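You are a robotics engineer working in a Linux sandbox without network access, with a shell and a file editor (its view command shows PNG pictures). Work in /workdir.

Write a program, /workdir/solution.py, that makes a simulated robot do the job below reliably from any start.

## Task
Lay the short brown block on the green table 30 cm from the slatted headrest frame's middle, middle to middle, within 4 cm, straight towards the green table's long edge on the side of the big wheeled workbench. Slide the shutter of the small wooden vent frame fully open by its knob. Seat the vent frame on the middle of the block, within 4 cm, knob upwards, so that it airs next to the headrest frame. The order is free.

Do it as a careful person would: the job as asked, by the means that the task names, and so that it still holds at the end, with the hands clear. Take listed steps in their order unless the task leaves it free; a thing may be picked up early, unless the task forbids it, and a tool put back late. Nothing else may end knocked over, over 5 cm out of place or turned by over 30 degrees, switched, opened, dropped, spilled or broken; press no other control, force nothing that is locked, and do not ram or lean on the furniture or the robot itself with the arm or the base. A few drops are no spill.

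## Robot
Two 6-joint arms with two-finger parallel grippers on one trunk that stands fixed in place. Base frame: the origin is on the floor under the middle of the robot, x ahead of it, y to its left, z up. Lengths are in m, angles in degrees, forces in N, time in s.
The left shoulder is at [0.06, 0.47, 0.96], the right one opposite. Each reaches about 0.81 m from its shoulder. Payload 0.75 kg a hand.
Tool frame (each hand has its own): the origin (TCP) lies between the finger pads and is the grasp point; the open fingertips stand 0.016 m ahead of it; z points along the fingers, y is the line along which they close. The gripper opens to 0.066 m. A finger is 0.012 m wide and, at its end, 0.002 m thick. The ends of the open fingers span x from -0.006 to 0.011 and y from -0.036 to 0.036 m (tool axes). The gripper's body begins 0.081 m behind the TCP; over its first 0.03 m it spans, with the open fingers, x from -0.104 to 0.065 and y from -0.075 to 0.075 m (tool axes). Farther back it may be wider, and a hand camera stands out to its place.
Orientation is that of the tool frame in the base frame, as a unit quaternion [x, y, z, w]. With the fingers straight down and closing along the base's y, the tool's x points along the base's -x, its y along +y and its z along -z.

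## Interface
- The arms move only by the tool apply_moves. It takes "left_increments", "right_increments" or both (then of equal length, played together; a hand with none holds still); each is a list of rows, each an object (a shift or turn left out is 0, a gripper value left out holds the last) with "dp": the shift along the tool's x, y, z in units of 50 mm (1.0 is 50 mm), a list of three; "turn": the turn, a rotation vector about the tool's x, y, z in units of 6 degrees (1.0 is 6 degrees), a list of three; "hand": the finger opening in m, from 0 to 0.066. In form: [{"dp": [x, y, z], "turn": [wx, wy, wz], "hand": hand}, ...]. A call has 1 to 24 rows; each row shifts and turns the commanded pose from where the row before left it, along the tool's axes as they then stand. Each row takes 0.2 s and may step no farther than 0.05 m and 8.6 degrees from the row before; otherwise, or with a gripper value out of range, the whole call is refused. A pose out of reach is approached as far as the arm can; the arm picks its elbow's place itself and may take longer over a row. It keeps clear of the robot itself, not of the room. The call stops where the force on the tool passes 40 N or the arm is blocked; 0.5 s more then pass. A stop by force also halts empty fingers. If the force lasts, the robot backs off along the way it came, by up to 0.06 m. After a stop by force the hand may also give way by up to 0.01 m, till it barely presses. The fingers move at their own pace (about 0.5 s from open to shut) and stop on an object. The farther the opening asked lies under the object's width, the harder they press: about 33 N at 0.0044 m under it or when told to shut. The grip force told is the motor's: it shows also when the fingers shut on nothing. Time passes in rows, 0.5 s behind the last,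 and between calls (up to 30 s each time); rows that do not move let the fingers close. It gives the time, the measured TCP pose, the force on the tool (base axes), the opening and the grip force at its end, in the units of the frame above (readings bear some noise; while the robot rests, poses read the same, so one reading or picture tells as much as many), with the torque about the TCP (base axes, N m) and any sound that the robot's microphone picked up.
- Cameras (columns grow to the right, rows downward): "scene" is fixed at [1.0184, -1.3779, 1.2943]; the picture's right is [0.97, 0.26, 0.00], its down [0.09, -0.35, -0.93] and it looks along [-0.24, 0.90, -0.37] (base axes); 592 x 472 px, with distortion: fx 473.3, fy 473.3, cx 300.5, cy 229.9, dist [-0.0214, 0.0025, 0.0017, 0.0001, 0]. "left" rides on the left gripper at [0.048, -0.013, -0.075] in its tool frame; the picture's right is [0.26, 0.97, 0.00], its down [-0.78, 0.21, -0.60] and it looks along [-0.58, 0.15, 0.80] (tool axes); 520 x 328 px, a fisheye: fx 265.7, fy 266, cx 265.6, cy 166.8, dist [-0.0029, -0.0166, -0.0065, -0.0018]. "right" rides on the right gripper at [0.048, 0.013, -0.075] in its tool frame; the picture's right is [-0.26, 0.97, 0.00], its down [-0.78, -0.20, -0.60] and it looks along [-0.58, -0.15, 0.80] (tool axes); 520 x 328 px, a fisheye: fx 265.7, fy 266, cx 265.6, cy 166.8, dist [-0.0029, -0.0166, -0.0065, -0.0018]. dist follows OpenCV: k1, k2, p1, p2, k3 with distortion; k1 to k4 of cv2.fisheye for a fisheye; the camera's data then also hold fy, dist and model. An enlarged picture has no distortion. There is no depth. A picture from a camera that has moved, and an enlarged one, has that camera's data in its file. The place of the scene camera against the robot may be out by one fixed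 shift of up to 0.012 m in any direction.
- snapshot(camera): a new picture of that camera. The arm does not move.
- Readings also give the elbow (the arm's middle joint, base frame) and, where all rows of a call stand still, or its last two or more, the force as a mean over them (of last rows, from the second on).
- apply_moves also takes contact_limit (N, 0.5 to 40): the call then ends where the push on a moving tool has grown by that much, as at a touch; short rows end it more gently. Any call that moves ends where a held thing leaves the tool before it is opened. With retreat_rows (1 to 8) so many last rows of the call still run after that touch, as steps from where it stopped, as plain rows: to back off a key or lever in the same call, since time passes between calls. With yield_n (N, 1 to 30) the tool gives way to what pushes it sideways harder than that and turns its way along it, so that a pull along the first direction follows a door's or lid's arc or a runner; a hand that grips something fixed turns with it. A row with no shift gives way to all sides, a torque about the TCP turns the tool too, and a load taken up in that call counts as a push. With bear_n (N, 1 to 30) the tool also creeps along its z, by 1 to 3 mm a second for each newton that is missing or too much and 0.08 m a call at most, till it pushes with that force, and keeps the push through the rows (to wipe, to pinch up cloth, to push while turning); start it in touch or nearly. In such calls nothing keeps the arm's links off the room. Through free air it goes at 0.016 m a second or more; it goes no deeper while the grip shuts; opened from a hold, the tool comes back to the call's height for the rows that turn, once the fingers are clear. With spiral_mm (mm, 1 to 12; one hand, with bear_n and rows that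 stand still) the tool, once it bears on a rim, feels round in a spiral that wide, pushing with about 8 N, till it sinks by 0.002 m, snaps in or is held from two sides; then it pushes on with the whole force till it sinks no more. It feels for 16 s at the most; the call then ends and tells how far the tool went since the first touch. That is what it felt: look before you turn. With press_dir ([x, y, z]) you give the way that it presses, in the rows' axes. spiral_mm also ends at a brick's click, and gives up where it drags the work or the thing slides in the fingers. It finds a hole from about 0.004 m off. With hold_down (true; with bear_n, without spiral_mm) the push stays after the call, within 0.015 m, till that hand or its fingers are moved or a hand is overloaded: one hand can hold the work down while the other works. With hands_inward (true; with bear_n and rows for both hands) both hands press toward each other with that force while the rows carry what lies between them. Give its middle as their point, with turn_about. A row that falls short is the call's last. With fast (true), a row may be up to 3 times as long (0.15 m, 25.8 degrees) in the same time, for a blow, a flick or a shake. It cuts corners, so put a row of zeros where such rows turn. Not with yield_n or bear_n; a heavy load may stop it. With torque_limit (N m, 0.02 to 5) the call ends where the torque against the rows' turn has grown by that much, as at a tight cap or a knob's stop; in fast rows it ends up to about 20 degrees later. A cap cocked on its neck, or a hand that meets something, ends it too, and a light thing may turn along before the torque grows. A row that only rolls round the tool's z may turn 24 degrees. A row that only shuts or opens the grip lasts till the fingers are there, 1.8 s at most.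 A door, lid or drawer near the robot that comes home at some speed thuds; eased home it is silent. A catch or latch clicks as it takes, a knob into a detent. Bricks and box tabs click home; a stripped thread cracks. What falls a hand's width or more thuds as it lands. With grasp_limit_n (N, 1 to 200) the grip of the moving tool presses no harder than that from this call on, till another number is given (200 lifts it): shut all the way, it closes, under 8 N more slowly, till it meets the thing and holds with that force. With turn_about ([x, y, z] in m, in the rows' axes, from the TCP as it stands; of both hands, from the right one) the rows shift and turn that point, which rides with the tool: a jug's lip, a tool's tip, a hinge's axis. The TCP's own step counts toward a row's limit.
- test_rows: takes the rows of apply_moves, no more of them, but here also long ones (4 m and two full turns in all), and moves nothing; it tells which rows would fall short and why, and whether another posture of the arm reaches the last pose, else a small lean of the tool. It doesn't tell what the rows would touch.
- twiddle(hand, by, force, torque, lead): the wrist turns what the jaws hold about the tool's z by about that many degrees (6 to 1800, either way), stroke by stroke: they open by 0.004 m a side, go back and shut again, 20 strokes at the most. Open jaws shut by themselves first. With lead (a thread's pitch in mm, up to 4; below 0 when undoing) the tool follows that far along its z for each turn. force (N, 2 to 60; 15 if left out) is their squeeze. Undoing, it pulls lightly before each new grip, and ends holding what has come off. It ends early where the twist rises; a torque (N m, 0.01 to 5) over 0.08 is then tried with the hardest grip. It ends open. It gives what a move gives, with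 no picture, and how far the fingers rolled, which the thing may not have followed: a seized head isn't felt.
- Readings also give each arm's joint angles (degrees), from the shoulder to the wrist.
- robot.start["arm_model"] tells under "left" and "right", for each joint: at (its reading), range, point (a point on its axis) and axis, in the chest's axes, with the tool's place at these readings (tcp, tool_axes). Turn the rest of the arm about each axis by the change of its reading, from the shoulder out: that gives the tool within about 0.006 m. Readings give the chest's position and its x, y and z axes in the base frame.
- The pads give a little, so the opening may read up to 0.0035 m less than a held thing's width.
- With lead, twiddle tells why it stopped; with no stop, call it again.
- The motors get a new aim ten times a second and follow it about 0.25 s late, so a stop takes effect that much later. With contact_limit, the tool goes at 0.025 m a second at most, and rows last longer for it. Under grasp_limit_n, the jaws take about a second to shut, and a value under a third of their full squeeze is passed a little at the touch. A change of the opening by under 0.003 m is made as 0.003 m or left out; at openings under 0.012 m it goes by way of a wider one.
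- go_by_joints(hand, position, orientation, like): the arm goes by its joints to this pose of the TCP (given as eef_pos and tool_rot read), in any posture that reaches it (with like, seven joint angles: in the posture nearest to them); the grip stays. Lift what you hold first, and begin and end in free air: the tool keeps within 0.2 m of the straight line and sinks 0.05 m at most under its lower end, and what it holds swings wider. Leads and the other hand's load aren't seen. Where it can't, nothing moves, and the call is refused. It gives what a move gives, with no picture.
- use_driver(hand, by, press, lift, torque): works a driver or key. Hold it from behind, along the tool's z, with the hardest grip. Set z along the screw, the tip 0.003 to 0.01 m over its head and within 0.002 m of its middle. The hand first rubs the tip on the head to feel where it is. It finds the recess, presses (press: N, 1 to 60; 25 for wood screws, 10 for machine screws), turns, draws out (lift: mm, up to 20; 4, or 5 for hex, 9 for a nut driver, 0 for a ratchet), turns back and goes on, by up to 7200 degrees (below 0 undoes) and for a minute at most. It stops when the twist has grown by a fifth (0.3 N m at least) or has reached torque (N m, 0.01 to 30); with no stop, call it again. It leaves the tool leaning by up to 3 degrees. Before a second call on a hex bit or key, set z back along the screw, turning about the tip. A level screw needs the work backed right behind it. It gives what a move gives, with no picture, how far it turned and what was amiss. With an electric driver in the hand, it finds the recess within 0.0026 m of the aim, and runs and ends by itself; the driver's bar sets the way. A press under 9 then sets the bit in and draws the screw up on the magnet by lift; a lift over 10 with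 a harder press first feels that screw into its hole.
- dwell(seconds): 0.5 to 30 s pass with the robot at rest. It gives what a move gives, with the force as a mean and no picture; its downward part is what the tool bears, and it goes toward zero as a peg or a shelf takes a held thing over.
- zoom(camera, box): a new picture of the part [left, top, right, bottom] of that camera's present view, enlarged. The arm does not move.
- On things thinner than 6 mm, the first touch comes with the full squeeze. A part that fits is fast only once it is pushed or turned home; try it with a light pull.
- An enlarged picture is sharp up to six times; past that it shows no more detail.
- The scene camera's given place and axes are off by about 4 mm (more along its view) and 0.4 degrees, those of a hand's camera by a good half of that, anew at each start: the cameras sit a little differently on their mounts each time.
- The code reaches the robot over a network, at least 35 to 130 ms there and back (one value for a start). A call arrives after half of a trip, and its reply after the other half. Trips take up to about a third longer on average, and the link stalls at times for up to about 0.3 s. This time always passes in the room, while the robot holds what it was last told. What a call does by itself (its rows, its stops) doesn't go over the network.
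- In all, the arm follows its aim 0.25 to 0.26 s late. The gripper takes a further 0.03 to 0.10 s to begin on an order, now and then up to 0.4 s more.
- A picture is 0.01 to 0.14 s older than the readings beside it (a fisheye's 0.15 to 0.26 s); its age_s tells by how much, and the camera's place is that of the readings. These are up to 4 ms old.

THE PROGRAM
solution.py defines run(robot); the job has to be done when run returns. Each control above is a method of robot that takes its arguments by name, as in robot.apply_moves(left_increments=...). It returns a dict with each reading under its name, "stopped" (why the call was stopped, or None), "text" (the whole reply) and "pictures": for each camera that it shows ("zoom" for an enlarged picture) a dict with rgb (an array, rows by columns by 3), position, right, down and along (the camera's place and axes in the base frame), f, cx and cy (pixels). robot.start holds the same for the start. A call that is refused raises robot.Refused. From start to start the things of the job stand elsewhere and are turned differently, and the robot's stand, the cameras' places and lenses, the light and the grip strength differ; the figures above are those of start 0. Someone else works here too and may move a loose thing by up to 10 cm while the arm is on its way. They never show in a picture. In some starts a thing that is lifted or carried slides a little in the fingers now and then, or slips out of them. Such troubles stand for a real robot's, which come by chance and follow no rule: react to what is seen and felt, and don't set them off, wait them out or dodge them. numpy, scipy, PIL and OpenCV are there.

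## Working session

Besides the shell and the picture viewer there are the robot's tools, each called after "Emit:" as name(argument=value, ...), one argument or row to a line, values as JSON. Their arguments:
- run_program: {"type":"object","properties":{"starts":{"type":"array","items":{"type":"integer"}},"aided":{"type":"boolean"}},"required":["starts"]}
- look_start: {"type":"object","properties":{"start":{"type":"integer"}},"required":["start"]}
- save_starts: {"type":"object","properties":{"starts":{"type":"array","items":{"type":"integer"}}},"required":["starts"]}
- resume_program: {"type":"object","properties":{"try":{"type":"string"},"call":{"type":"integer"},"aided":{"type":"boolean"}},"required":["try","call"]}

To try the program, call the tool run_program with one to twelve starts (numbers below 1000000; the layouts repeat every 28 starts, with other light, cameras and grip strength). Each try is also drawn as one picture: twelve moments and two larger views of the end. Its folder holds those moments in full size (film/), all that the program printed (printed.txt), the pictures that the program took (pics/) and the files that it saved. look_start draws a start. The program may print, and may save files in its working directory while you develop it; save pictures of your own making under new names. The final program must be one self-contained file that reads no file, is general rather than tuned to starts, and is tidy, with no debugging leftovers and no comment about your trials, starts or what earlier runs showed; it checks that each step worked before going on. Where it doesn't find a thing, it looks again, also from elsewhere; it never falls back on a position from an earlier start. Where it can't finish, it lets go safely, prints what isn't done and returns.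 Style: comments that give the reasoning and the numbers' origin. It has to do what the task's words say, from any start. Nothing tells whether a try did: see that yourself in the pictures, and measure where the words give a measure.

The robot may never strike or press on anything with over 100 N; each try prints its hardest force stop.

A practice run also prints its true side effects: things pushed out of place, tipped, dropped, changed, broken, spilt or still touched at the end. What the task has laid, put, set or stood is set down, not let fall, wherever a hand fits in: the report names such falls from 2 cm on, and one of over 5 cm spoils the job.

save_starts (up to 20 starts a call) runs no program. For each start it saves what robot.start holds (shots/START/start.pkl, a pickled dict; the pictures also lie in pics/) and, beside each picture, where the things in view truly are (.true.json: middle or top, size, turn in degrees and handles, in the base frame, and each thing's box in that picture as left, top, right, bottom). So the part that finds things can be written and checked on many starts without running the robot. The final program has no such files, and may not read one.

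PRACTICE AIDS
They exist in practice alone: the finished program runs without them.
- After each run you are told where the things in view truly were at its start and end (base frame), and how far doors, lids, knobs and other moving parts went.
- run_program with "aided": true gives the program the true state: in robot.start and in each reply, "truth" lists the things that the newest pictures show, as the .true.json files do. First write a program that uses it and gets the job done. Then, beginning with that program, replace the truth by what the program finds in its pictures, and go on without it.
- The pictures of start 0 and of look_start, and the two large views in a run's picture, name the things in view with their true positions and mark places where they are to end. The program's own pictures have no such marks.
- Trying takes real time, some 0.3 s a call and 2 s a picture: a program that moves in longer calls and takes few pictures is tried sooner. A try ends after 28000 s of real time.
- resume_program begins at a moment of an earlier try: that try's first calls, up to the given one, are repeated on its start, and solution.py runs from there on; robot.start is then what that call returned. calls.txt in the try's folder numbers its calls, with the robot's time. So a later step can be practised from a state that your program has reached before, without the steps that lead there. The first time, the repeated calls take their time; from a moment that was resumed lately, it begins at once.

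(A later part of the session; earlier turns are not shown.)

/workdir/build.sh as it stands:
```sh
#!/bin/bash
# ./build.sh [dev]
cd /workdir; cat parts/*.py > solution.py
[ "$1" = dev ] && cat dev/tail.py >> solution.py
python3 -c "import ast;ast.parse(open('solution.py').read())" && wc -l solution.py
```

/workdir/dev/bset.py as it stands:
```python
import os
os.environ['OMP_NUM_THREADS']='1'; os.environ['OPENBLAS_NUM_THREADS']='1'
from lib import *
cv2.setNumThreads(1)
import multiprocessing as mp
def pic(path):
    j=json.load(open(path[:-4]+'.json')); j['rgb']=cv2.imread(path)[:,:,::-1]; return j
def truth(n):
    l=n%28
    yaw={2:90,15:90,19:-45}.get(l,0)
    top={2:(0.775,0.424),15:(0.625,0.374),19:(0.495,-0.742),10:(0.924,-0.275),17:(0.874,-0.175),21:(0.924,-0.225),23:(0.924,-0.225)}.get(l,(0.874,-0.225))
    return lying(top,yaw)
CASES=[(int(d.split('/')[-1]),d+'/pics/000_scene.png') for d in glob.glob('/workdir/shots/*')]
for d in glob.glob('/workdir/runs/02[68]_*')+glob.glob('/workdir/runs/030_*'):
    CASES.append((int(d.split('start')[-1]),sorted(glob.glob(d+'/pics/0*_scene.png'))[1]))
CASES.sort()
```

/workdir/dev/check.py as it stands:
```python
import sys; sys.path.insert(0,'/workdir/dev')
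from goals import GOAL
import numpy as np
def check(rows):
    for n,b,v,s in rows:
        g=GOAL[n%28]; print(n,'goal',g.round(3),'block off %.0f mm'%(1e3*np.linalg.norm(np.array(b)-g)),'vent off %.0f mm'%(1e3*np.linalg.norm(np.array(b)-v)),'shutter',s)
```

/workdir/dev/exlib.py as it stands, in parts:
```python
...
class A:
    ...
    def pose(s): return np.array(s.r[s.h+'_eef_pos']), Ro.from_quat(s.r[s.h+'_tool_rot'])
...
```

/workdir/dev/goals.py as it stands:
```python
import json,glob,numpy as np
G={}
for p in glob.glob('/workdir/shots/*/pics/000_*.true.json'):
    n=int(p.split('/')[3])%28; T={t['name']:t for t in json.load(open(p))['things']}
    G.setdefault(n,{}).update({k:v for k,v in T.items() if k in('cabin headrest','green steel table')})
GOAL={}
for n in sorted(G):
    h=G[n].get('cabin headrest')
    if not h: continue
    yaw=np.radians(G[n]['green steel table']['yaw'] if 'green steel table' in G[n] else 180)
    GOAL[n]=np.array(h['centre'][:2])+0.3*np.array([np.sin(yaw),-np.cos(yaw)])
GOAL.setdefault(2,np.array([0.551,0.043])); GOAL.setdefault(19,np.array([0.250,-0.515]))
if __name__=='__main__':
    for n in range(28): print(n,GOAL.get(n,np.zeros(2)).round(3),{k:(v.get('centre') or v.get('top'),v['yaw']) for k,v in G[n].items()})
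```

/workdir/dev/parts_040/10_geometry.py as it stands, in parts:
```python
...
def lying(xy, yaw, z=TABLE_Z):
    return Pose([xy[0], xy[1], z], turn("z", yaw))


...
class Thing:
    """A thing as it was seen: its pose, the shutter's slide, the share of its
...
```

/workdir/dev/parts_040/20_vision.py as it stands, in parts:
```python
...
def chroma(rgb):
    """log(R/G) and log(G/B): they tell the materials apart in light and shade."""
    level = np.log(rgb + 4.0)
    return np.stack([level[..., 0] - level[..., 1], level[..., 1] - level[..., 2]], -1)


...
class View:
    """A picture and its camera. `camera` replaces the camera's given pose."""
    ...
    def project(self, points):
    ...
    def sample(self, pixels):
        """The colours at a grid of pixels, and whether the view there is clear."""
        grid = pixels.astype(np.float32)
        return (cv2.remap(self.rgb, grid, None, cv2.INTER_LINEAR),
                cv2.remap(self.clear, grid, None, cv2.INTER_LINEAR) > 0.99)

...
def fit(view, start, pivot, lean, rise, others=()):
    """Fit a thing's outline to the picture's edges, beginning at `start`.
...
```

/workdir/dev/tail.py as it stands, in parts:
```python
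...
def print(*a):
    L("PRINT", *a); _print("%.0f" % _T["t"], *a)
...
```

View /workdir/runs/040_start345/film.png

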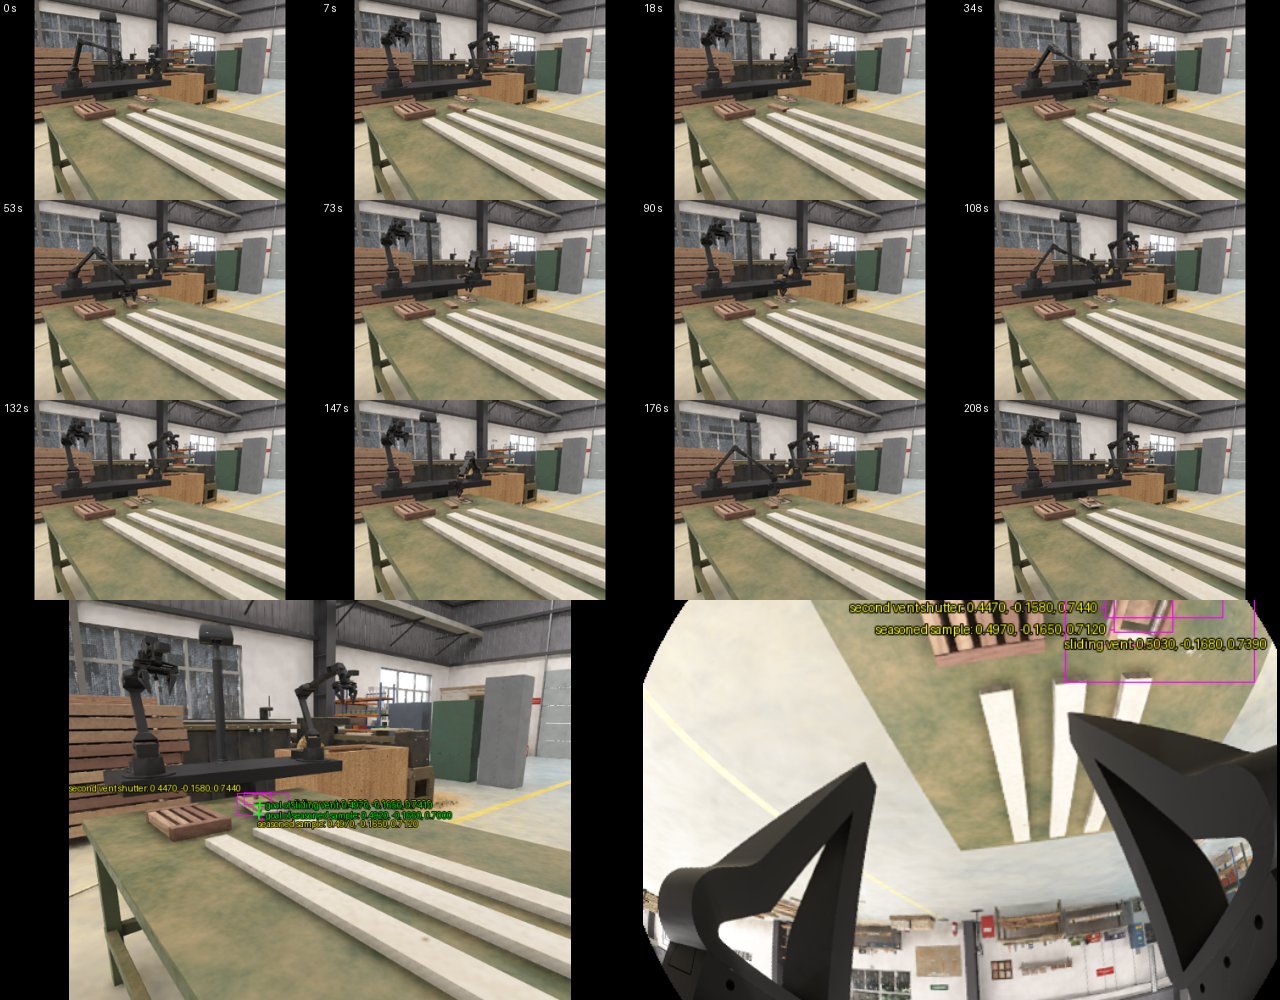

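View /workdir/runs/040_start351/film.png

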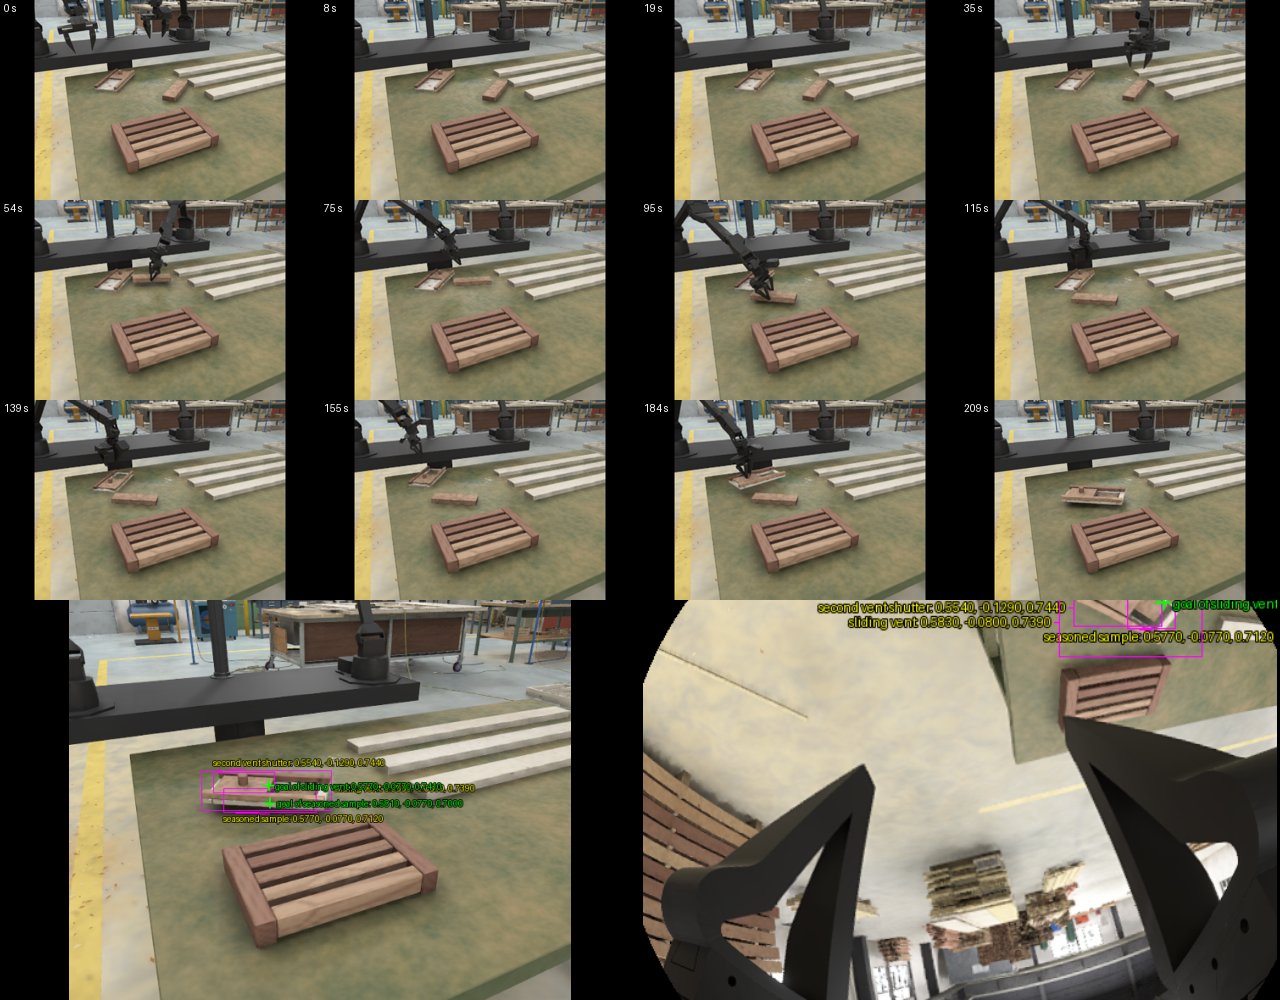

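Emit:
run_program(
  starts=[356,357,358,359,360,361,362,363,364,365,366,367],
)

```text
start 356: the program ran to its end; ended at 173 s after 138 calls; force stops 0; side effects: none; picture: runs/041_start356/film.png
truly, at the start (base frame, m): seasoned sample middle [0.587, 0.147, 0.712], turned -93.0 degrees; second vent shutter middle [0.458, 0.238, 0.719], slid to 0.0 (shut 0.0, open 0.115); sliding vent middle [0.4, 0.238, 0.714], turned 180.0 degrees; cabin headrest middle [0.555, -0.277, 0.722], turned 180.0 degrees
truly, at the end (base frame, m): seasoned sample middle [0.558, 0.02, 0.712], turned -142.0 degrees; green steel table top [0.874, -0.225, 0.7], turned 180.0 degrees; second vent shutter middle [0.513, 0.002, 0.744], slid to 0.115 (shut 0.0, open 0.115); sliding vent middle [0.566, 0.025, 0.739], turned -156.0 degrees
truly, parts that move: second vent shutter slides from 0 (shut) to 115 (open) mm: 0 at the start, 0 to 115 on the way, 115 at the end
Dragging the block with the left hand.
Carrying the block with the right hand.
Opening the shutter with the left hand.
Carrying the vent with the left hand.
The job is done.

start 357: the program ran to its end; ended at 167 s after 132 calls; force stops 0; side effects: none; picture: runs/041_start357/film.png
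truly, at the start (base frame, m): seasoned sample middle [0.61, -0.066, 0.712], turned 128.0 degrees; second vent shutter middle [0.508, 0.223, 0.719], slid to 0.0 (shut 0.0, open 0.115); sliding vent middle [0.45, 0.223, 0.714], turned -180.0 degrees; cabin headrest middle [0.514, -0.277, 0.722], turned -180.0 degrees
truly, at the end (base frame, m): seasoned sample middle [0.515, 0.018, 0.712], turned 146.0 degrees; green steel table top [0.924, -0.225, 0.7], turned -180.0 degrees; second vent shutter middle [0.473, 0.035, 0.744], slid to 0.115 (shut 0.0, open 0.115); sliding vent middle [0.527, 0.017, 0.739], turned 162.0 degrees
truly, parts that move: second vent shutter slides from 0 (shut) to 115 (open) mm: 0 at the start, 0 to 115 on the way, 115 at the end
Dragging the block with the right hand.
Carrying the block with the left hand.
Opening the shutter with the left hand.
Carrying the vent with the left hand.
The job is done.

start 358: the program ran to its end; ended at 190 s after 155 calls; force stops 0; side effects: none; picture: runs/041_start358/film.png
truly, at the start (base frame, m): seasoned sample middle [0.615, -0.222, 0.712], turned 131.0 degrees; green steel table top [0.874, -0.225, 0.7], turned 180.0 degrees; second vent shutter middle [0.465, 0.045, 0.719], slid to 0.0 (shut 0.0, open 0.115); sliding vent middle [0.411, 0.023, 0.714], turned -158.0 degrees
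truly, at the end (base frame, m): seasoned sample middle [0.492, -0.295, 0.712], turned 162.0 degrees; green steel table top [0.874, -0.225, 0.7], turned 180.0 degrees; second vent shutter middle [0.445, -0.279, 0.744], slid to 0.1149 (shut 0.0, open 0.115); sliding vent middle [0.499, -0.297, 0.739], turned 162.0 degrees
truly, parts that move: second vent shutter slides from 0 (shut) to 115 (open) mm: 0 at the start, 0 to 115 on the way, 114.9 at the end
Dragging the block with the right hand.
Carrying the block with the right hand.
Opening the shutter with the left hand.
Carrying the vent with the right hand.
The job is done.

start 359: the program ran to its end; ended at 217 s after 181 calls; force stops 0; side effects: none; picture: runs/041_start359/film.png
truly, at the start (base frame, m): seasoned sample middle [0.528, -0.039, 0.712], turned 52.0 degrees; green steel table top [0.924, -0.225, 0.7], turned 180.0 degrees; second vent shutter middle [0.567, 0.176, 0.719], slid to 0.0 (shut 0.0, open 0.115); sliding vent middle [0.509, 0.179, 0.714], turned 178.0 degrees; cabin headrest middle [0.552, -0.426, 0.722], turned 180.0 degrees
truly, at the end (base frame, m): seasoned sample middle [0.556, -0.129, 0.712], turned 7.0 degrees; green steel table top [0.924, -0.225, 0.7], turned 180.0 degrees; second vent shutter middle [0.501, -0.133, 0.744], slid to 0.1145 (shut 0.0, open 0.115); sliding vent middle [0.557, -0.126, 0.739], turned -173.0 degrees
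truly, parts that move: second vent shutter slides from 0 (shut) to 115 (open) mm: 0 at the start, 0 to 115 on the way, 114.5 at the end
Carrying the block with the right hand.
Trouble: the fingers landed on the block.
Carrying the block with the right hand.
Opening the shutter with the left hand.
Carrying the vent with the left hand.
Trouble: the vent is not where it was seen.
Carrying the vent with the left hand.
Carrying the vent with the right hand.
The job is done.

start 360: the program ran to its end; ended at 152 s after 118 calls; force stops 0; side effects: none; picture: runs/041_start360/film.png
truly, at the start (base frame, m): seasoned sample middle [0.516, -0.067, 0.712], turned 169.0 degrees; green steel table top [0.874, -0.225, 0.7], turned 180.0 degrees; second vent shutter middle [0.436, 0.144, 0.719], slid to 0.0 (shut 0.0, open 0.115); sliding vent middle [0.386, 0.115, 0.714], turned -150.0 degrees; cabin headrest middle [0.512, -0.448, 0.722], turned 180.0 degrees
truly, at the end (base frame, m): seasoned sample middle [0.519, -0.155, 0.712], turned -175.0 degrees; green steel table top [0.874, -0.225, 0.7], turned 180.0 degrees; second vent shutter middle [0.482, -0.169, 0.744], slid to 0.1146 (shut 0.0, open 0.115); sliding vent middle [0.538, -0.166, 0.739], turned -176.0 degrees
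truly, parts that move: second vent shutter slides from 0 (shut) to 115 (open) mm: 0 at the start, 0 to 115 on the way, 114.6 at the end
Carrying the block with the right hand.
Opening the shutter with the left hand.
Carrying the vent with the right hand.
The job is done.

start 361: the program ran to its end; ended at 153 s after 114 calls; force stops 0; side effects: none; picture: runs/041_start361/film.png
truly, at the start (base frame, m): seasoned sample middle [0.549, -0.266, 0.712], turned -24.0 degrees; green steel table top [0.874, -0.225, 0.7], turned -180.0 degrees; second vent shutter middle [0.477, 0.017, 0.719], slid to 0.0 (shut 0.0, open 0.115); sliding vent middle [0.43, -0.016, 0.714], turned -145.0 degrees; cabin headrest middle [0.443, -0.555, 0.722], turned -180.0 degrees
truly, at the end (base frame, m): seasoned sample middle [0.447, -0.251, 0.712], turned -9.0 degrees; green steel table top [0.874, -0.225, 0.7], turned -180.0 degrees; second vent shutter middle [0.392, -0.243, 0.744], slid to 0.115 (shut 0.0, open 0.115); sliding vent middle [0.449, -0.252, 0.739], turned 171.0 degrees
truly, parts that move: second vent shutter slides from 0 (shut) to 115 (open) mm: 0 at the start, 0 to 115 on the way, 115 at the end
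Carrying the block with the right hand.
Opening the shutter with the left hand.
Carrying the vent with the right hand.
The job is done.

start 362: the program ran to its end; ended at 145 s after 118 calls; force stops 0; side effects: none; picture: runs/041_start362/film.png
truly, at the start (base frame, m): seasoned sample middle [0.572, -0.288, 0.712], turned 4.0 degrees; green steel table top [0.874, -0.225, 0.7], turned 180.0 degrees; second vent shutter middle [0.421, 0.017, 0.719], slid to 0.0 (shut 0.0, open 0.115); sliding vent middle [0.397, 0.07, 0.714], turned 115.0 degrees; cabin headrest middle [0.463, -0.517, 0.722], turned 180.0 degrees
truly, at the end (base frame, m): seasoned sample middle [0.465, -0.216, 0.712], turned -27.0 degrees; green steel table top [0.874, -0.225, 0.7], turned 180.0 degrees; second vent shutter middle [0.419, -0.186, 0.744], slid to 0.115 (shut 0.0, open 0.115); sliding vent middle [0.47, -0.211, 0.739], turned 153.0 degrees
truly, parts that move: second vent shutter slides from 0 (shut) to 115 (open) mm: 0 at the start, 0 to 115 on the way, 115 at the end
Carrying the block with the right hand.
Opening the shutter with the left hand.
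Carrying the vent with the right hand.
The job is done.

start 363: the program ran to its end; ended at 186 s after 149 calls; force stops 0; side effects: none; picture: runs/041_start363/film.png
truly, at the start (base frame, m): seasoned sample middle [0.614, -0.253, 0.712], turned 86.0 degrees; green steel table top [0.874, -0.225, 0.7], turned -180.0 degrees; second vent shutter middle [0.42, -0.087, 0.719], slid to 0.0 (shut 0.0, open 0.115); sliding vent middle [0.379, -0.046, 0.714], turned 135.0 degrees; cabin headrest middle [0.492, -0.593, 0.722], turned -180.0 degrees
truly, at the end (base frame, m): seasoned sample middle [0.494, -0.294, 0.712], turned 85.0 degrees; green steel table top [0.874, -0.225, 0.7], turned -180.0 degrees; second vent shutter middle [0.505, -0.23, 0.744], slid to 0.115 (shut 0.0, open 0.115); sliding vent middle [0.499, -0.287, 0.739], turned 85.0 degrees
truly, parts that move: second vent shutter slides from 0 (shut) to 115 (open) mm: 0 at the start, 0 to 115 on the way, 115 at the end
Carrying the block with the right hand.
Trouble: the block is not where it was seen.
Dragging the block with the right hand.
Carrying the block with the right hand.
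Opening the shutter with the right hand.
Carrying the vent with the right hand.
The job is done.

start 364: the program ran to its end; ended at 184 s after 143 calls; force stops 0; side effects: none; picture: runs/041_start364/film.png
truly, at the start (base frame, m): seasoned sample middle [0.603, -0.086, 0.712], turned -101.0 degrees; green steel table top [0.874, -0.225, 0.7], turned 180.0 degrees; second vent shutter middle [0.443, 0.12, 0.719], slid to 0.0 (shut 0.0, open 0.115); sliding vent middle [0.387, 0.137, 0.714], turned 164.0 degrees; cabin headrest middle [0.393, -0.456, 0.722], turned 180.0 degrees
truly, at the end (base frame, m): seasoned sample middle [0.391, -0.155, 0.712], turned -74.0 degrees; green steel table top [0.874, -0.225, 0.7], turned 180.0 degrees; second vent shutter middle [0.377, -0.095, 0.744], slid to 0.115 (shut 0.0, open 0.115); sliding vent middle [0.392, -0.15, 0.739], turned 105.0 degrees
truly, parts that move: second vent shutter slides from 0 (shut) to 115 (open) mm: 0 at the start, 0 to 115 on the way, 115 at the end
Dragging the block with the right hand.
Carrying the block with the right hand.
Opening the shutter with the left hand.
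Carrying the vent with the right hand.
The job is done.

start 365: the program ran to its end; ended at 163 s after 137 calls; force stops 0; side effects: none; picture: runs/041_start365/film.png
truly, at the start (base frame, m): seasoned sample middle [0.593, -0.101, 0.712], turned 117.0 degrees; green steel table top [0.874, -0.225, 0.7], turned 180.0 degrees; second vent shutter middle [0.467, 0.104, 0.719], slid to 0.0 (shut 0.0, open 0.115); sliding vent middle [0.41, 0.114, 0.714], turned 170.0 degrees; cabin headrest middle [0.487, -0.427, 0.722], turned 180.0 degrees
truly, at the end (base frame, m): seasoned sample middle [0.49, -0.129, 0.712], turned 134.0 degrees; green steel table top [0.874, -0.225, 0.7], turned 180.0 degrees; second vent shutter middle [0.45, -0.086, 0.744], slid to 0.115 (shut 0.0, open 0.115); sliding vent middle [0.49, -0.128, 0.739], turned 134.0 degrees
truly, parts that move: second vent shutter slides from 0 (shut) to 115 (open) mm: 0 at the start, 0 to 115 on the way, 115 at the end
Dragging the block with the right hand.
Carrying the block with the right hand.
Opening the shutter with the left hand.
Carrying the vent with the right hand.
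The job is done.

start 366: the program ran to its end; ended at 235 s after 182 calls; force stops 0; side effects: none; picture: runs/041_start366/film.png
truly, at the start (base frame, m): seasoned sample middle [0.622, 0.141, 0.712], turned -104.0 degrees; green steel table top [0.775, 0.424, 0.7], turned -90.0 degrees; second vent shutter middle [0.316, 0.008, 0.719], slid to 0.0 (shut 0.0, open 0.115); sliding vent middle [0.316, -0.05, 0.714], turned -90.0 degrees
truly, at the end (base frame, m): seasoned sample middle [0.552, 0.04, 0.712], turned -77.0 degrees; green steel table top [0.775, 0.424, 0.7], turned -90.0 degrees; second vent shutter middle [0.564, -0.022, 0.744], slid to 0.115 (shut 0.0, open 0.115); sliding vent middle [0.551, 0.033, 0.739], turned -77.0 degrees
truly, parts that move: second vent shutter slides from 0 (shut) to 115 (open) mm: 0 at the start, 0 to 115 on the way, 115 at the end
Dragging the block with the left hand.
Trouble: the block is not where it was seen.
Dragging the block with the left hand.
Trouble: the block is not where it was seen.
Dragging the block with the left hand.
Trouble: the block is not where it was seen.
Dragging the block with the left hand.
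Carrying the block with the left hand.
Trouble: the block is not where it was seen.
Carrying the block with the left hand.
Opening the shutter with the right hand.
Carrying the vent with the right hand.
The job is done.

start 367: the program ran to its end; ended at 192 s after 153 calls; force stops 0; side effects: none; picture: runs/041_start367/film.png
truly, at the start (base frame, m): seasoned sample middle [0.627, -0.177, 0.712], turned -45.0 degrees; green steel table top [0.874, -0.225, 0.7], turned 180.0 degrees; second vent shutter middle [0.407, 0.102, 0.719], slid to 0.0 (shut 0.0, open 0.115); sliding vent middle [0.385, 0.048, 0.714], turned -112.0 degrees; cabin headrest middle [0.488, -0.516, 0.722], turned 180.0 degrees
truly, at the end (base frame, m): seasoned sample middle [0.485, -0.215, 0.712], turned 19.0 degrees; green steel table top [0.874, -0.225, 0.7], turned 180.0 degrees; second vent shutter middle [0.433, -0.234, 0.744], slid to 0.115 (shut 0.0, open 0.115); sliding vent middle [0.487, -0.215, 0.739], turned -161.0 degrees
truly, parts that move: second vent shutter slides from 0 (shut) to 115 (open) mm: 0 at the start, 0 to 115 on the way, 115 at the end
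Dragging the block with the right hand.
Trouble: the block is not where it was seen.
Dragging the block with the right hand.
Carrying the block with the right hand.
Opening the shutter with the left hand.
Carrying the vent with the right hand.
The job is done.
```

```bash
cd /workdir/dev; md5sum ../solution.py; python3 - <<'E'
from check import check,GOAL,np
GOAL[15]=np.array([0.581,-0.077])
check([(351,(.577,-.077),(.583,-.08),114.9),(352,(.523,-.212),(.524,-.211),115),(353,(.396,-.049),(.4,-.051),115),(354,(.469,-.024),(.469,-.029),114.8),(355,(.25,-.522),(.257,-.522),115),
(356,(.558,.02),(.566,.025),115),(357,(.515,.018),(.527,.017),115),(358,(.492,-.295),(.499,-.297),114.9),(359,(.556,-.129),(.557,-.126),114.5),(360,(.519,-.155),(.538,-.166),114.6),(361,(.447,-.251),(.449,-.252),115),(362,(.465,-.216),(.47,-.211),115),(363,(.494,-.294),(.499,-.287),115),(364,(.391,-.155),(.392,-.15),115),(365,(.49,-.129),(.49,-.128),115),(366,(.552,.04),(.551,.033),115),(367,(.485,-.215),(.487,-.215),115)])
E
ls ../runs/041_start366/pics | grep png | tr '\n' ' '; echo; ls ../runs/041_start359/pics | grep png | tr '\n' ' '
```

```text
ce932306414d615214e8de58e7312548  ../solution.py
351 goal [ 0.581 -0.077] block off 4 mm vent off 7 mm shutter 114.9
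352 goal [ 0.521 -0.21 ] block off 3 mm vent off 1 mm shutter 115
353 goal [ 0.397 -0.049] block off 1 mm vent off 4 mm shutter 115
354 goal [ 0.465 -0.023] block off 4 mm vent off 5 mm shutter 114.8
355 goal [ 0.25  -0.515] block off 7 mm vent off 7 mm shutter 115
356 goal [0.555 0.023] block off 4 mm vent off 9 mm shutter 115
357 goal [0.514 0.023] block off 5 mm vent off 12 mm shutter 115
358 goal [ 0.488 -0.296] block off 4 mm vent off 7 mm shutter 114.9
359 goal [ 0.552 -0.126] block off 5 mm vent off 3 mm shutter 114.5
360 goal [ 0.512 -0.148] block off 10 mm vent off 22 mm shutter 114.6
361 goal [ 0.443 -0.255] block off 6 mm vent off 2 mm shutter 115
362 goal [ 0.463 -0.217] block off 2 mm vent off 7 mm shutter 115
363 goal [ 0.492 -0.293] block off 2 mm vent off 9 mm shutter 115
364 goal [ 0.393 -0.156] block off 2 mm vent off 5 mm shutter 115
365 goal [ 0.487 -0.127] block off 4 mm vent off 1 mm shutter 115
366 goal [0.551 0.043] block off 3 mm vent off 7 mm shutter 115
367 goal [ 0.488 -0.216] block off 3 mm vent off 2 mm shutter 115
000_left.png 000_right.png 000_scene.png 004_scene.png 005_zoom.png 006_scene.png 007_zoom.png 008_scene.png 009_zoom.png 010_scene.png 012_left.png 016_right.png 019_zoom.png 020_zoom.png 021_zoom.png 024_left.png 026_left.png 028_left.png 035_zoom.png 036_zoom.png 037_zoom.png 040_left.png 042_left.png 048_zoom.png 049_zoom.png 050_zoom.png 053_left.png 055_left.png 061_zoom.png 062_zoom.png 063_zoom.png 066_left.png 068_left.png 070_left.png 072_left.png 086_zoom.png 087_zoom.png 088_zoom.png 091_left.png 097_zoom.png 098_zoom.png 099_zoom.png 102_left.png 104_left.png 106_left.png 108_left.png 113_left.png 116_left.png 120_left.png 133_zoom.png 134_zoom.png 135_zoom.png 137_right.png 139_right.png 141_right.png 143_right.png 163_zoom.png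 164_zoom.png 165_zoom.png 167_right.png 169_right.png 171_right.png 174_right.png 179_right.png 181_zoom.png 183_right.png 186_zoom.png 188_right.png 190_zoom.png 192_right.png 193_zoom.png 195_right.png 196_zoom.png 207_zoom.png 208_zoom.png 209_zoom.png 
000_left.png 000_right.png 000_scene.png 004_scene.png 005_zoom.png 006_scene.png 007_zoom.png 008_scene.png 009_zoom.png 010_scene.png 012_left.png 016_right.png 019_zoom.png 020_zoom.png 021_zoom.png 024_right.png 026_right.png 028_right.png 034_right.png 042_zoom.png 043_zoom.png 044_zoom.png 046_right.png 049_right.png 051_right.png 053_right.png 058_right.png 062_right.png 064_right.png 078_zoom.png 079_zoom.png 080_zoom.png 082_left.png 085_left.png 087_left.png 089_left.png 110_zoom.png 111_zoom.png 112_zoom.png 115_left.png 117_left.png 119_left.png 121_left.png 127_zoom.png 128_zoom.png 129_zoom.png 132_left.png 134_left.png 136_left.png 139_left.png 144_left.png 148_left.png 151_left.png 153_left.png 165_zoom.png 166_zoom.png 167_zoom.png 169_right.png 171_right.png 173_right.png 175_right.png 181_right.png 184_zoom.png 186_right.png 189_zoom.png 191_right.png 192_zoom.png 194_right.png 195_zoom.png 207_zoom.png 208_zoom.png 209_zoom.png 
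```

```bash
cd /workdir/dev; python3 - <<'E'
import cv2,glob,numpy as np
def row(d,cam,a,b):
    fs=[f for f in sorted(glob.glob(d+f'/pics/*_{cam}.png')) if '/000_' not in f][a:b]
    return [cv2.putText(cv2.imread(f),d[-3:]+' '+f.split('/')[-1][:3],(5,22),0,0.7,(255,0,255),2) for f in fs]
ims=row('../runs/041_start366','left',0,9)+row('../runs/041_start359','right',1,8)
ims+=[ims[0]*0]*(-len(ims)%4)
cv2.imwrite('few.png',np.vstack([np.hstack(ims[k:k+4]) for k in range(0,len(ims),4)]))
E
```

```text
(no output)
```

View /workdir/dev/few.png

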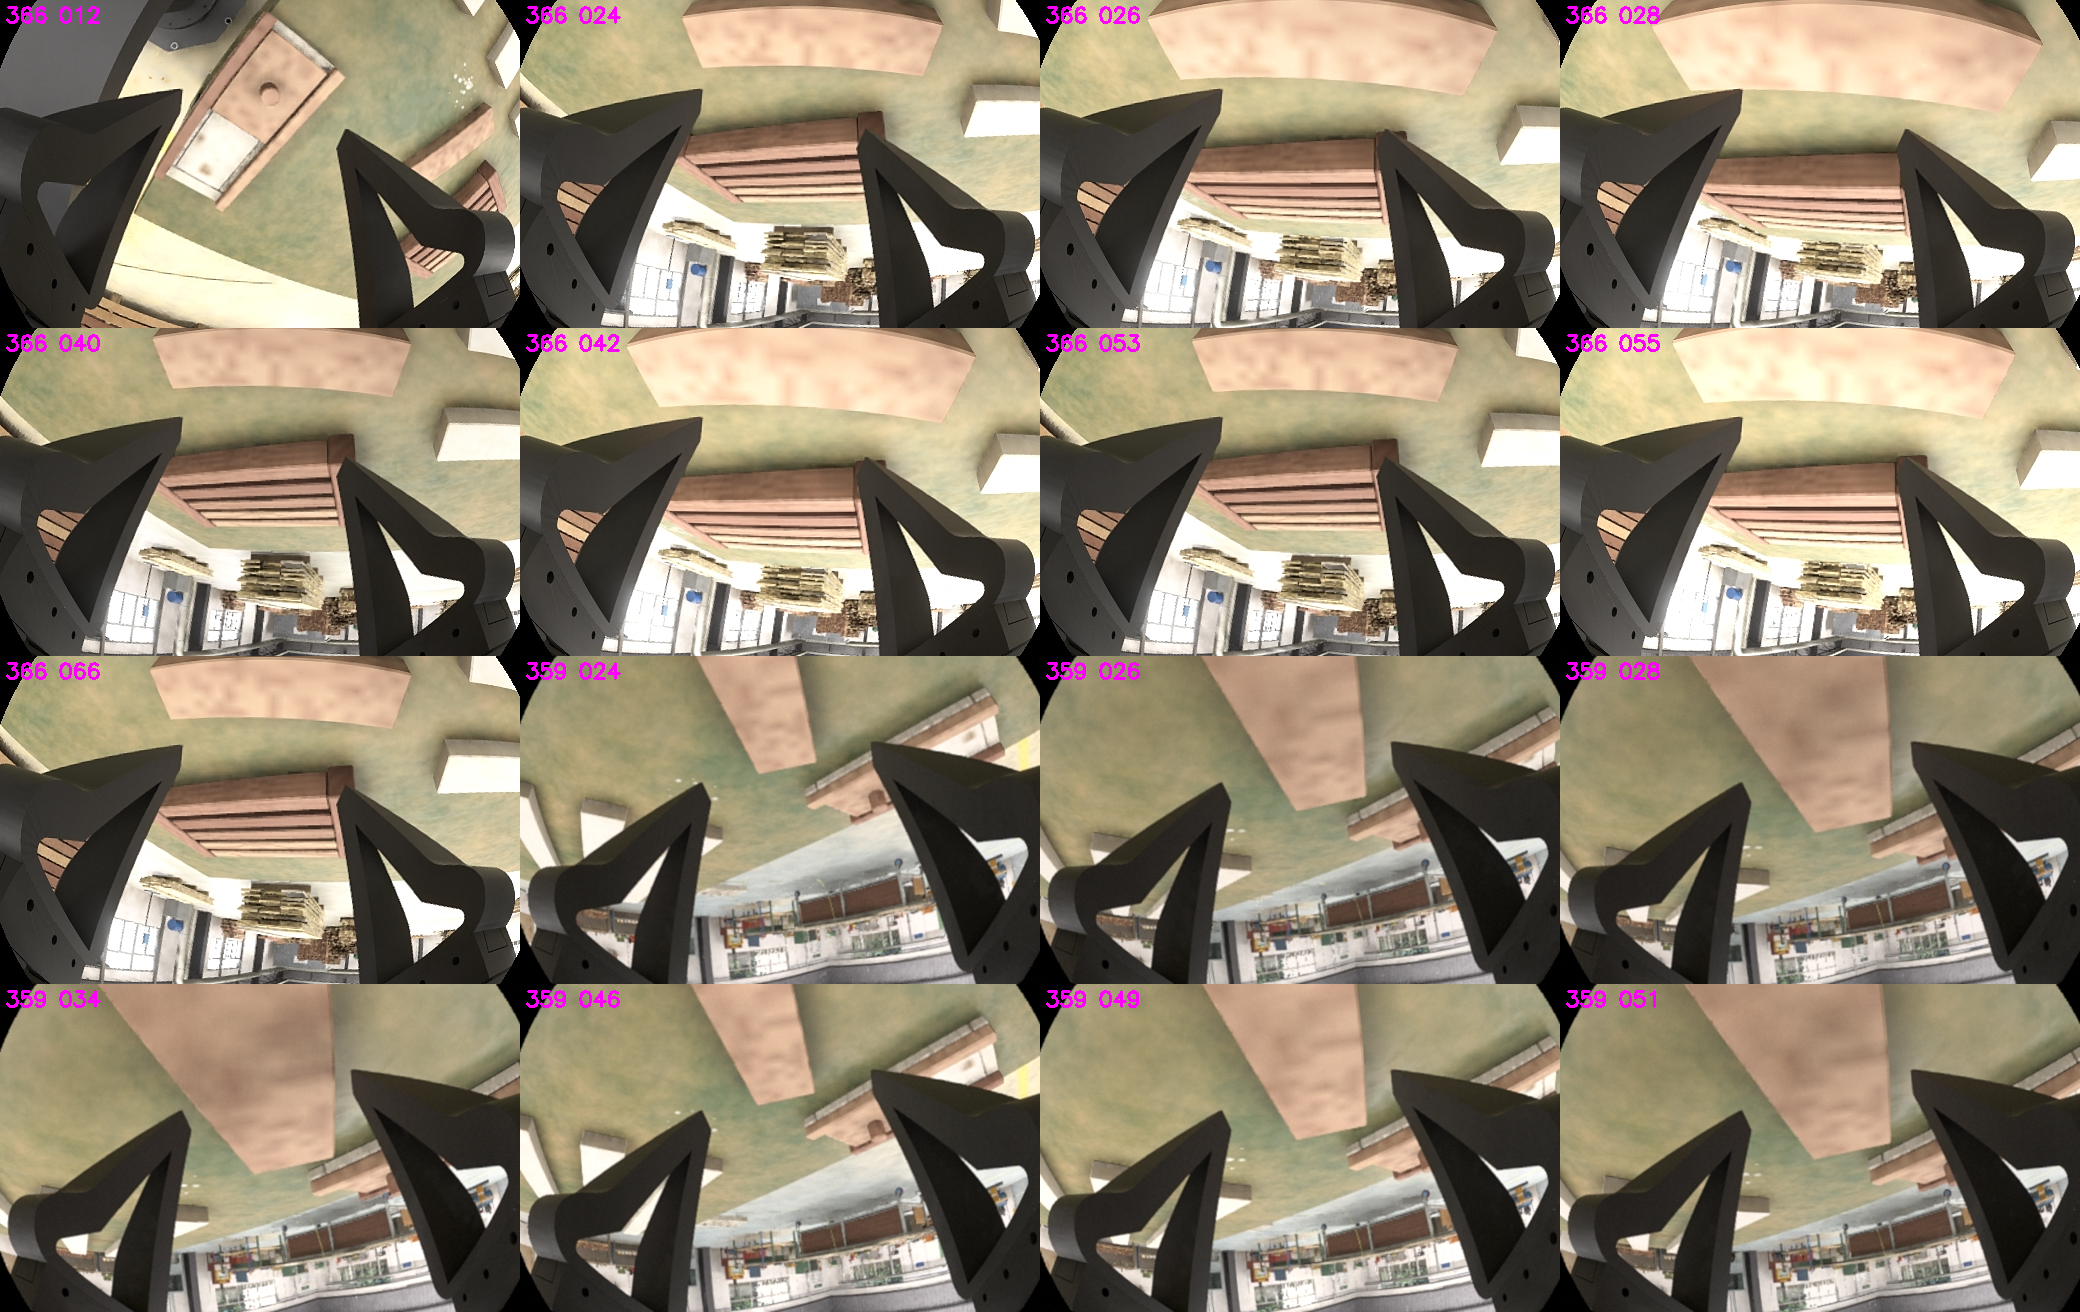

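```bash
cd /workdir/dev; cat > t30.py <<'E'
from bset import *
for f in ('024','026','028','040','042','053','055','066','068','070','072','091'):
    p=pic(f'/workdir/runs/041_start366/pics/{f}_left.png'); v=View(p)
    c=(0.622,0.141)
    best=max((fit(v,Thing('block',lying(np.array(c)+(a,b),-104)),v.camera.pos,3,0.01) for a in (-0.015,0,0.015) for b in (-0.015,0,0.015)),key=lambda t:t.support*t.shown)
    top=v.sample(v.project(best.pose([[(x,y,0.025) for x in np.linspace(-.08,.08,9)] for y in (-.02,0,.02)])))[0].reshape(-1,3)
    out=v.sample(v.project(best.pose([[(x,y,0.025) for x in np.linspace(-.08,.08,9)] for y in (-.045,.045)])))
    out=out[0][out[1]]
    print(f,best.pose.pos,round(best.support,2),round(best.shown,2),'top',np.median(top,0),np.median(chroma(top),0),'table',np.median(out,0),np.median(chroma(out),0))
E
python3 t30.py; sed -n 18,42p ../runs/041_start359/calls.txt | cut -c1-200; cd ..; ./build.sh dev
```

```text
024 [0.628 0.129 0.705] 1.0 0.67 top [243.816 201.918 169.582] [0.174 0.171] table [202.    189.663 147.646] [0.065 0.253]
026 [0.626 0.133 0.704] 0.84 0.64 top [249.525 214.144 181.063] [0.15  0.163] table [217.901 204.384 158.187] [0.063 0.248]
028 [0.625 0.134 0.704] 0.7 0.66 top [254.454 219.026 184.577] [0.147 0.163] table [223.277 209.674 160.269] [0.063 0.25 ]
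040 [0.627 0.13  0.704] 1.0 0.62 top [223.232 183.424 153.944] [0.182 0.172] table [182.521 170.596 131.969] [0.064 0.26 ]
042 [0.626 0.133 0.704] 0.64 0.63 top [254.549 221.924 187.933] [0.135 0.161] table [225.147 211.365 163.526] [0.062 0.251]
053 [0.628 0.131 0.705] 1.0 0.63 top [236.859 195.766 164.099] [0.179 0.171] table [195.147 183.969 142.783] [0.063 0.251]
055 [0.627 0.134 0.701] 0.33 0.62 top [254.818 239.112 201.689] [0.063 0.163] table [238.164 224.13  173.274] [0.062 0.249]
066 [0.627 0.131 0.706] 1.0 0.63 top [231.904 191.317 161.241] [0.182 0.173] table [189.646 177.742 137.76 ] [0.066 0.262]
068 [0.626 0.134 0.704] 0.79 0.64 top [251.76  216.428 182.731] [0.149 0.164] table [217.388 203.998 157.807] [0.064 0.249]
070 [0.625 0.134 0.704] 0.8 0.66 top [248.045 211.898 178.829] [0.156 0.164] table [215.987 202.766 154.912] [0.064 0.247]
072 [0.627 0.133 0.705] 0.83 0.63 top [249.825 211.447 178.217] [0.159 0.163] table [210.851 199.552 153.868] [0.062 0.25 ]
091 [0.601 0.128 0.699] 0.04 0.72 top [216.338 207.47  157.689] [0.044 0.248] table [231.655 218.171 168.729] [0.052 0.244]
18 27.2 s zoom
19 32.9 s apply_moves
20 33.0 s snapshot
21 34.4 s apply_moves
22 34.5 s snapshot
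23 35.7 s apply_moves
24 35.8 s snapshot
25 36.8 s apply_moves
26 37.8 s apply_moves
27 38.8 s apply_moves
28 39.7 s apply_moves
29 39.8 s snapshot
30 41.4 s apply_moves
31 42.4 s apply_moves
32 44.0 s apply_moves
33 45.8 s apply_moves
34 49.4 s apply_moves
35 49.4 s zoom
36 49.5 s zoom
37 49.7 s zoom
38 54.2 s apply_moves
39 54.2 s snapshot
40 55.7 s apply_moves
41 55.7 s snapshot
42 57.0 s apply_moves
1590 solution.py
```

Emit:
run_program(
  starts=[359],
  aided=true,
)

```text
start 359: the program ran to its end; ended at 242 s after 196 calls; force stops 0; side effects: none; picture: runs/042_start359/film.png
truly, at the start (base frame, m): seasoned sample middle [0.528, -0.039, 0.712], turned 52.0 degrees; green steel table top [0.924, -0.225, 0.7], turned 180.0 degrees; second vent shutter middle [0.567, 0.176, 0.719], slid to 0.0 (shut 0.0, open 0.115); sliding vent middle [0.509, 0.179, 0.714], turned 178.0 degrees; cabin headrest middle [0.552, -0.426, 0.722], turned 180.0 degrees
truly, at the end (base frame, m): seasoned sample middle [0.552, -0.128, 0.712], turned 7.0 degrees; green steel table top [0.924, -0.225, 0.7], turned 180.0 degrees; second vent shutter middle [0.489, -0.128, 0.744], slid to 0.115 (shut 0.0, open 0.115); sliding vent middle [0.546, -0.123, 0.739], turned -175.0 degrees
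truly, parts that move: second vent shutter slides from 0 (shut) to 115 (open) mm: 0 at the start, 0 to 115 on the way, 115 at the end
goal [ 0.5555 -0.1301  0.7   ] table 0.0 boards 1.5
28 Carrying the block with the right hand.
66 Opening the shutter with the left hand.
101 Carrying the vent with the left hand.
119 Trouble: the vent slipped out of the fingers.
128 Opening the shutter with the left hand.
162 Carrying the vent with the left hand.
202 Carrying the vent with the right hand.
242 The job is done.
calls 196 cpu 24
```

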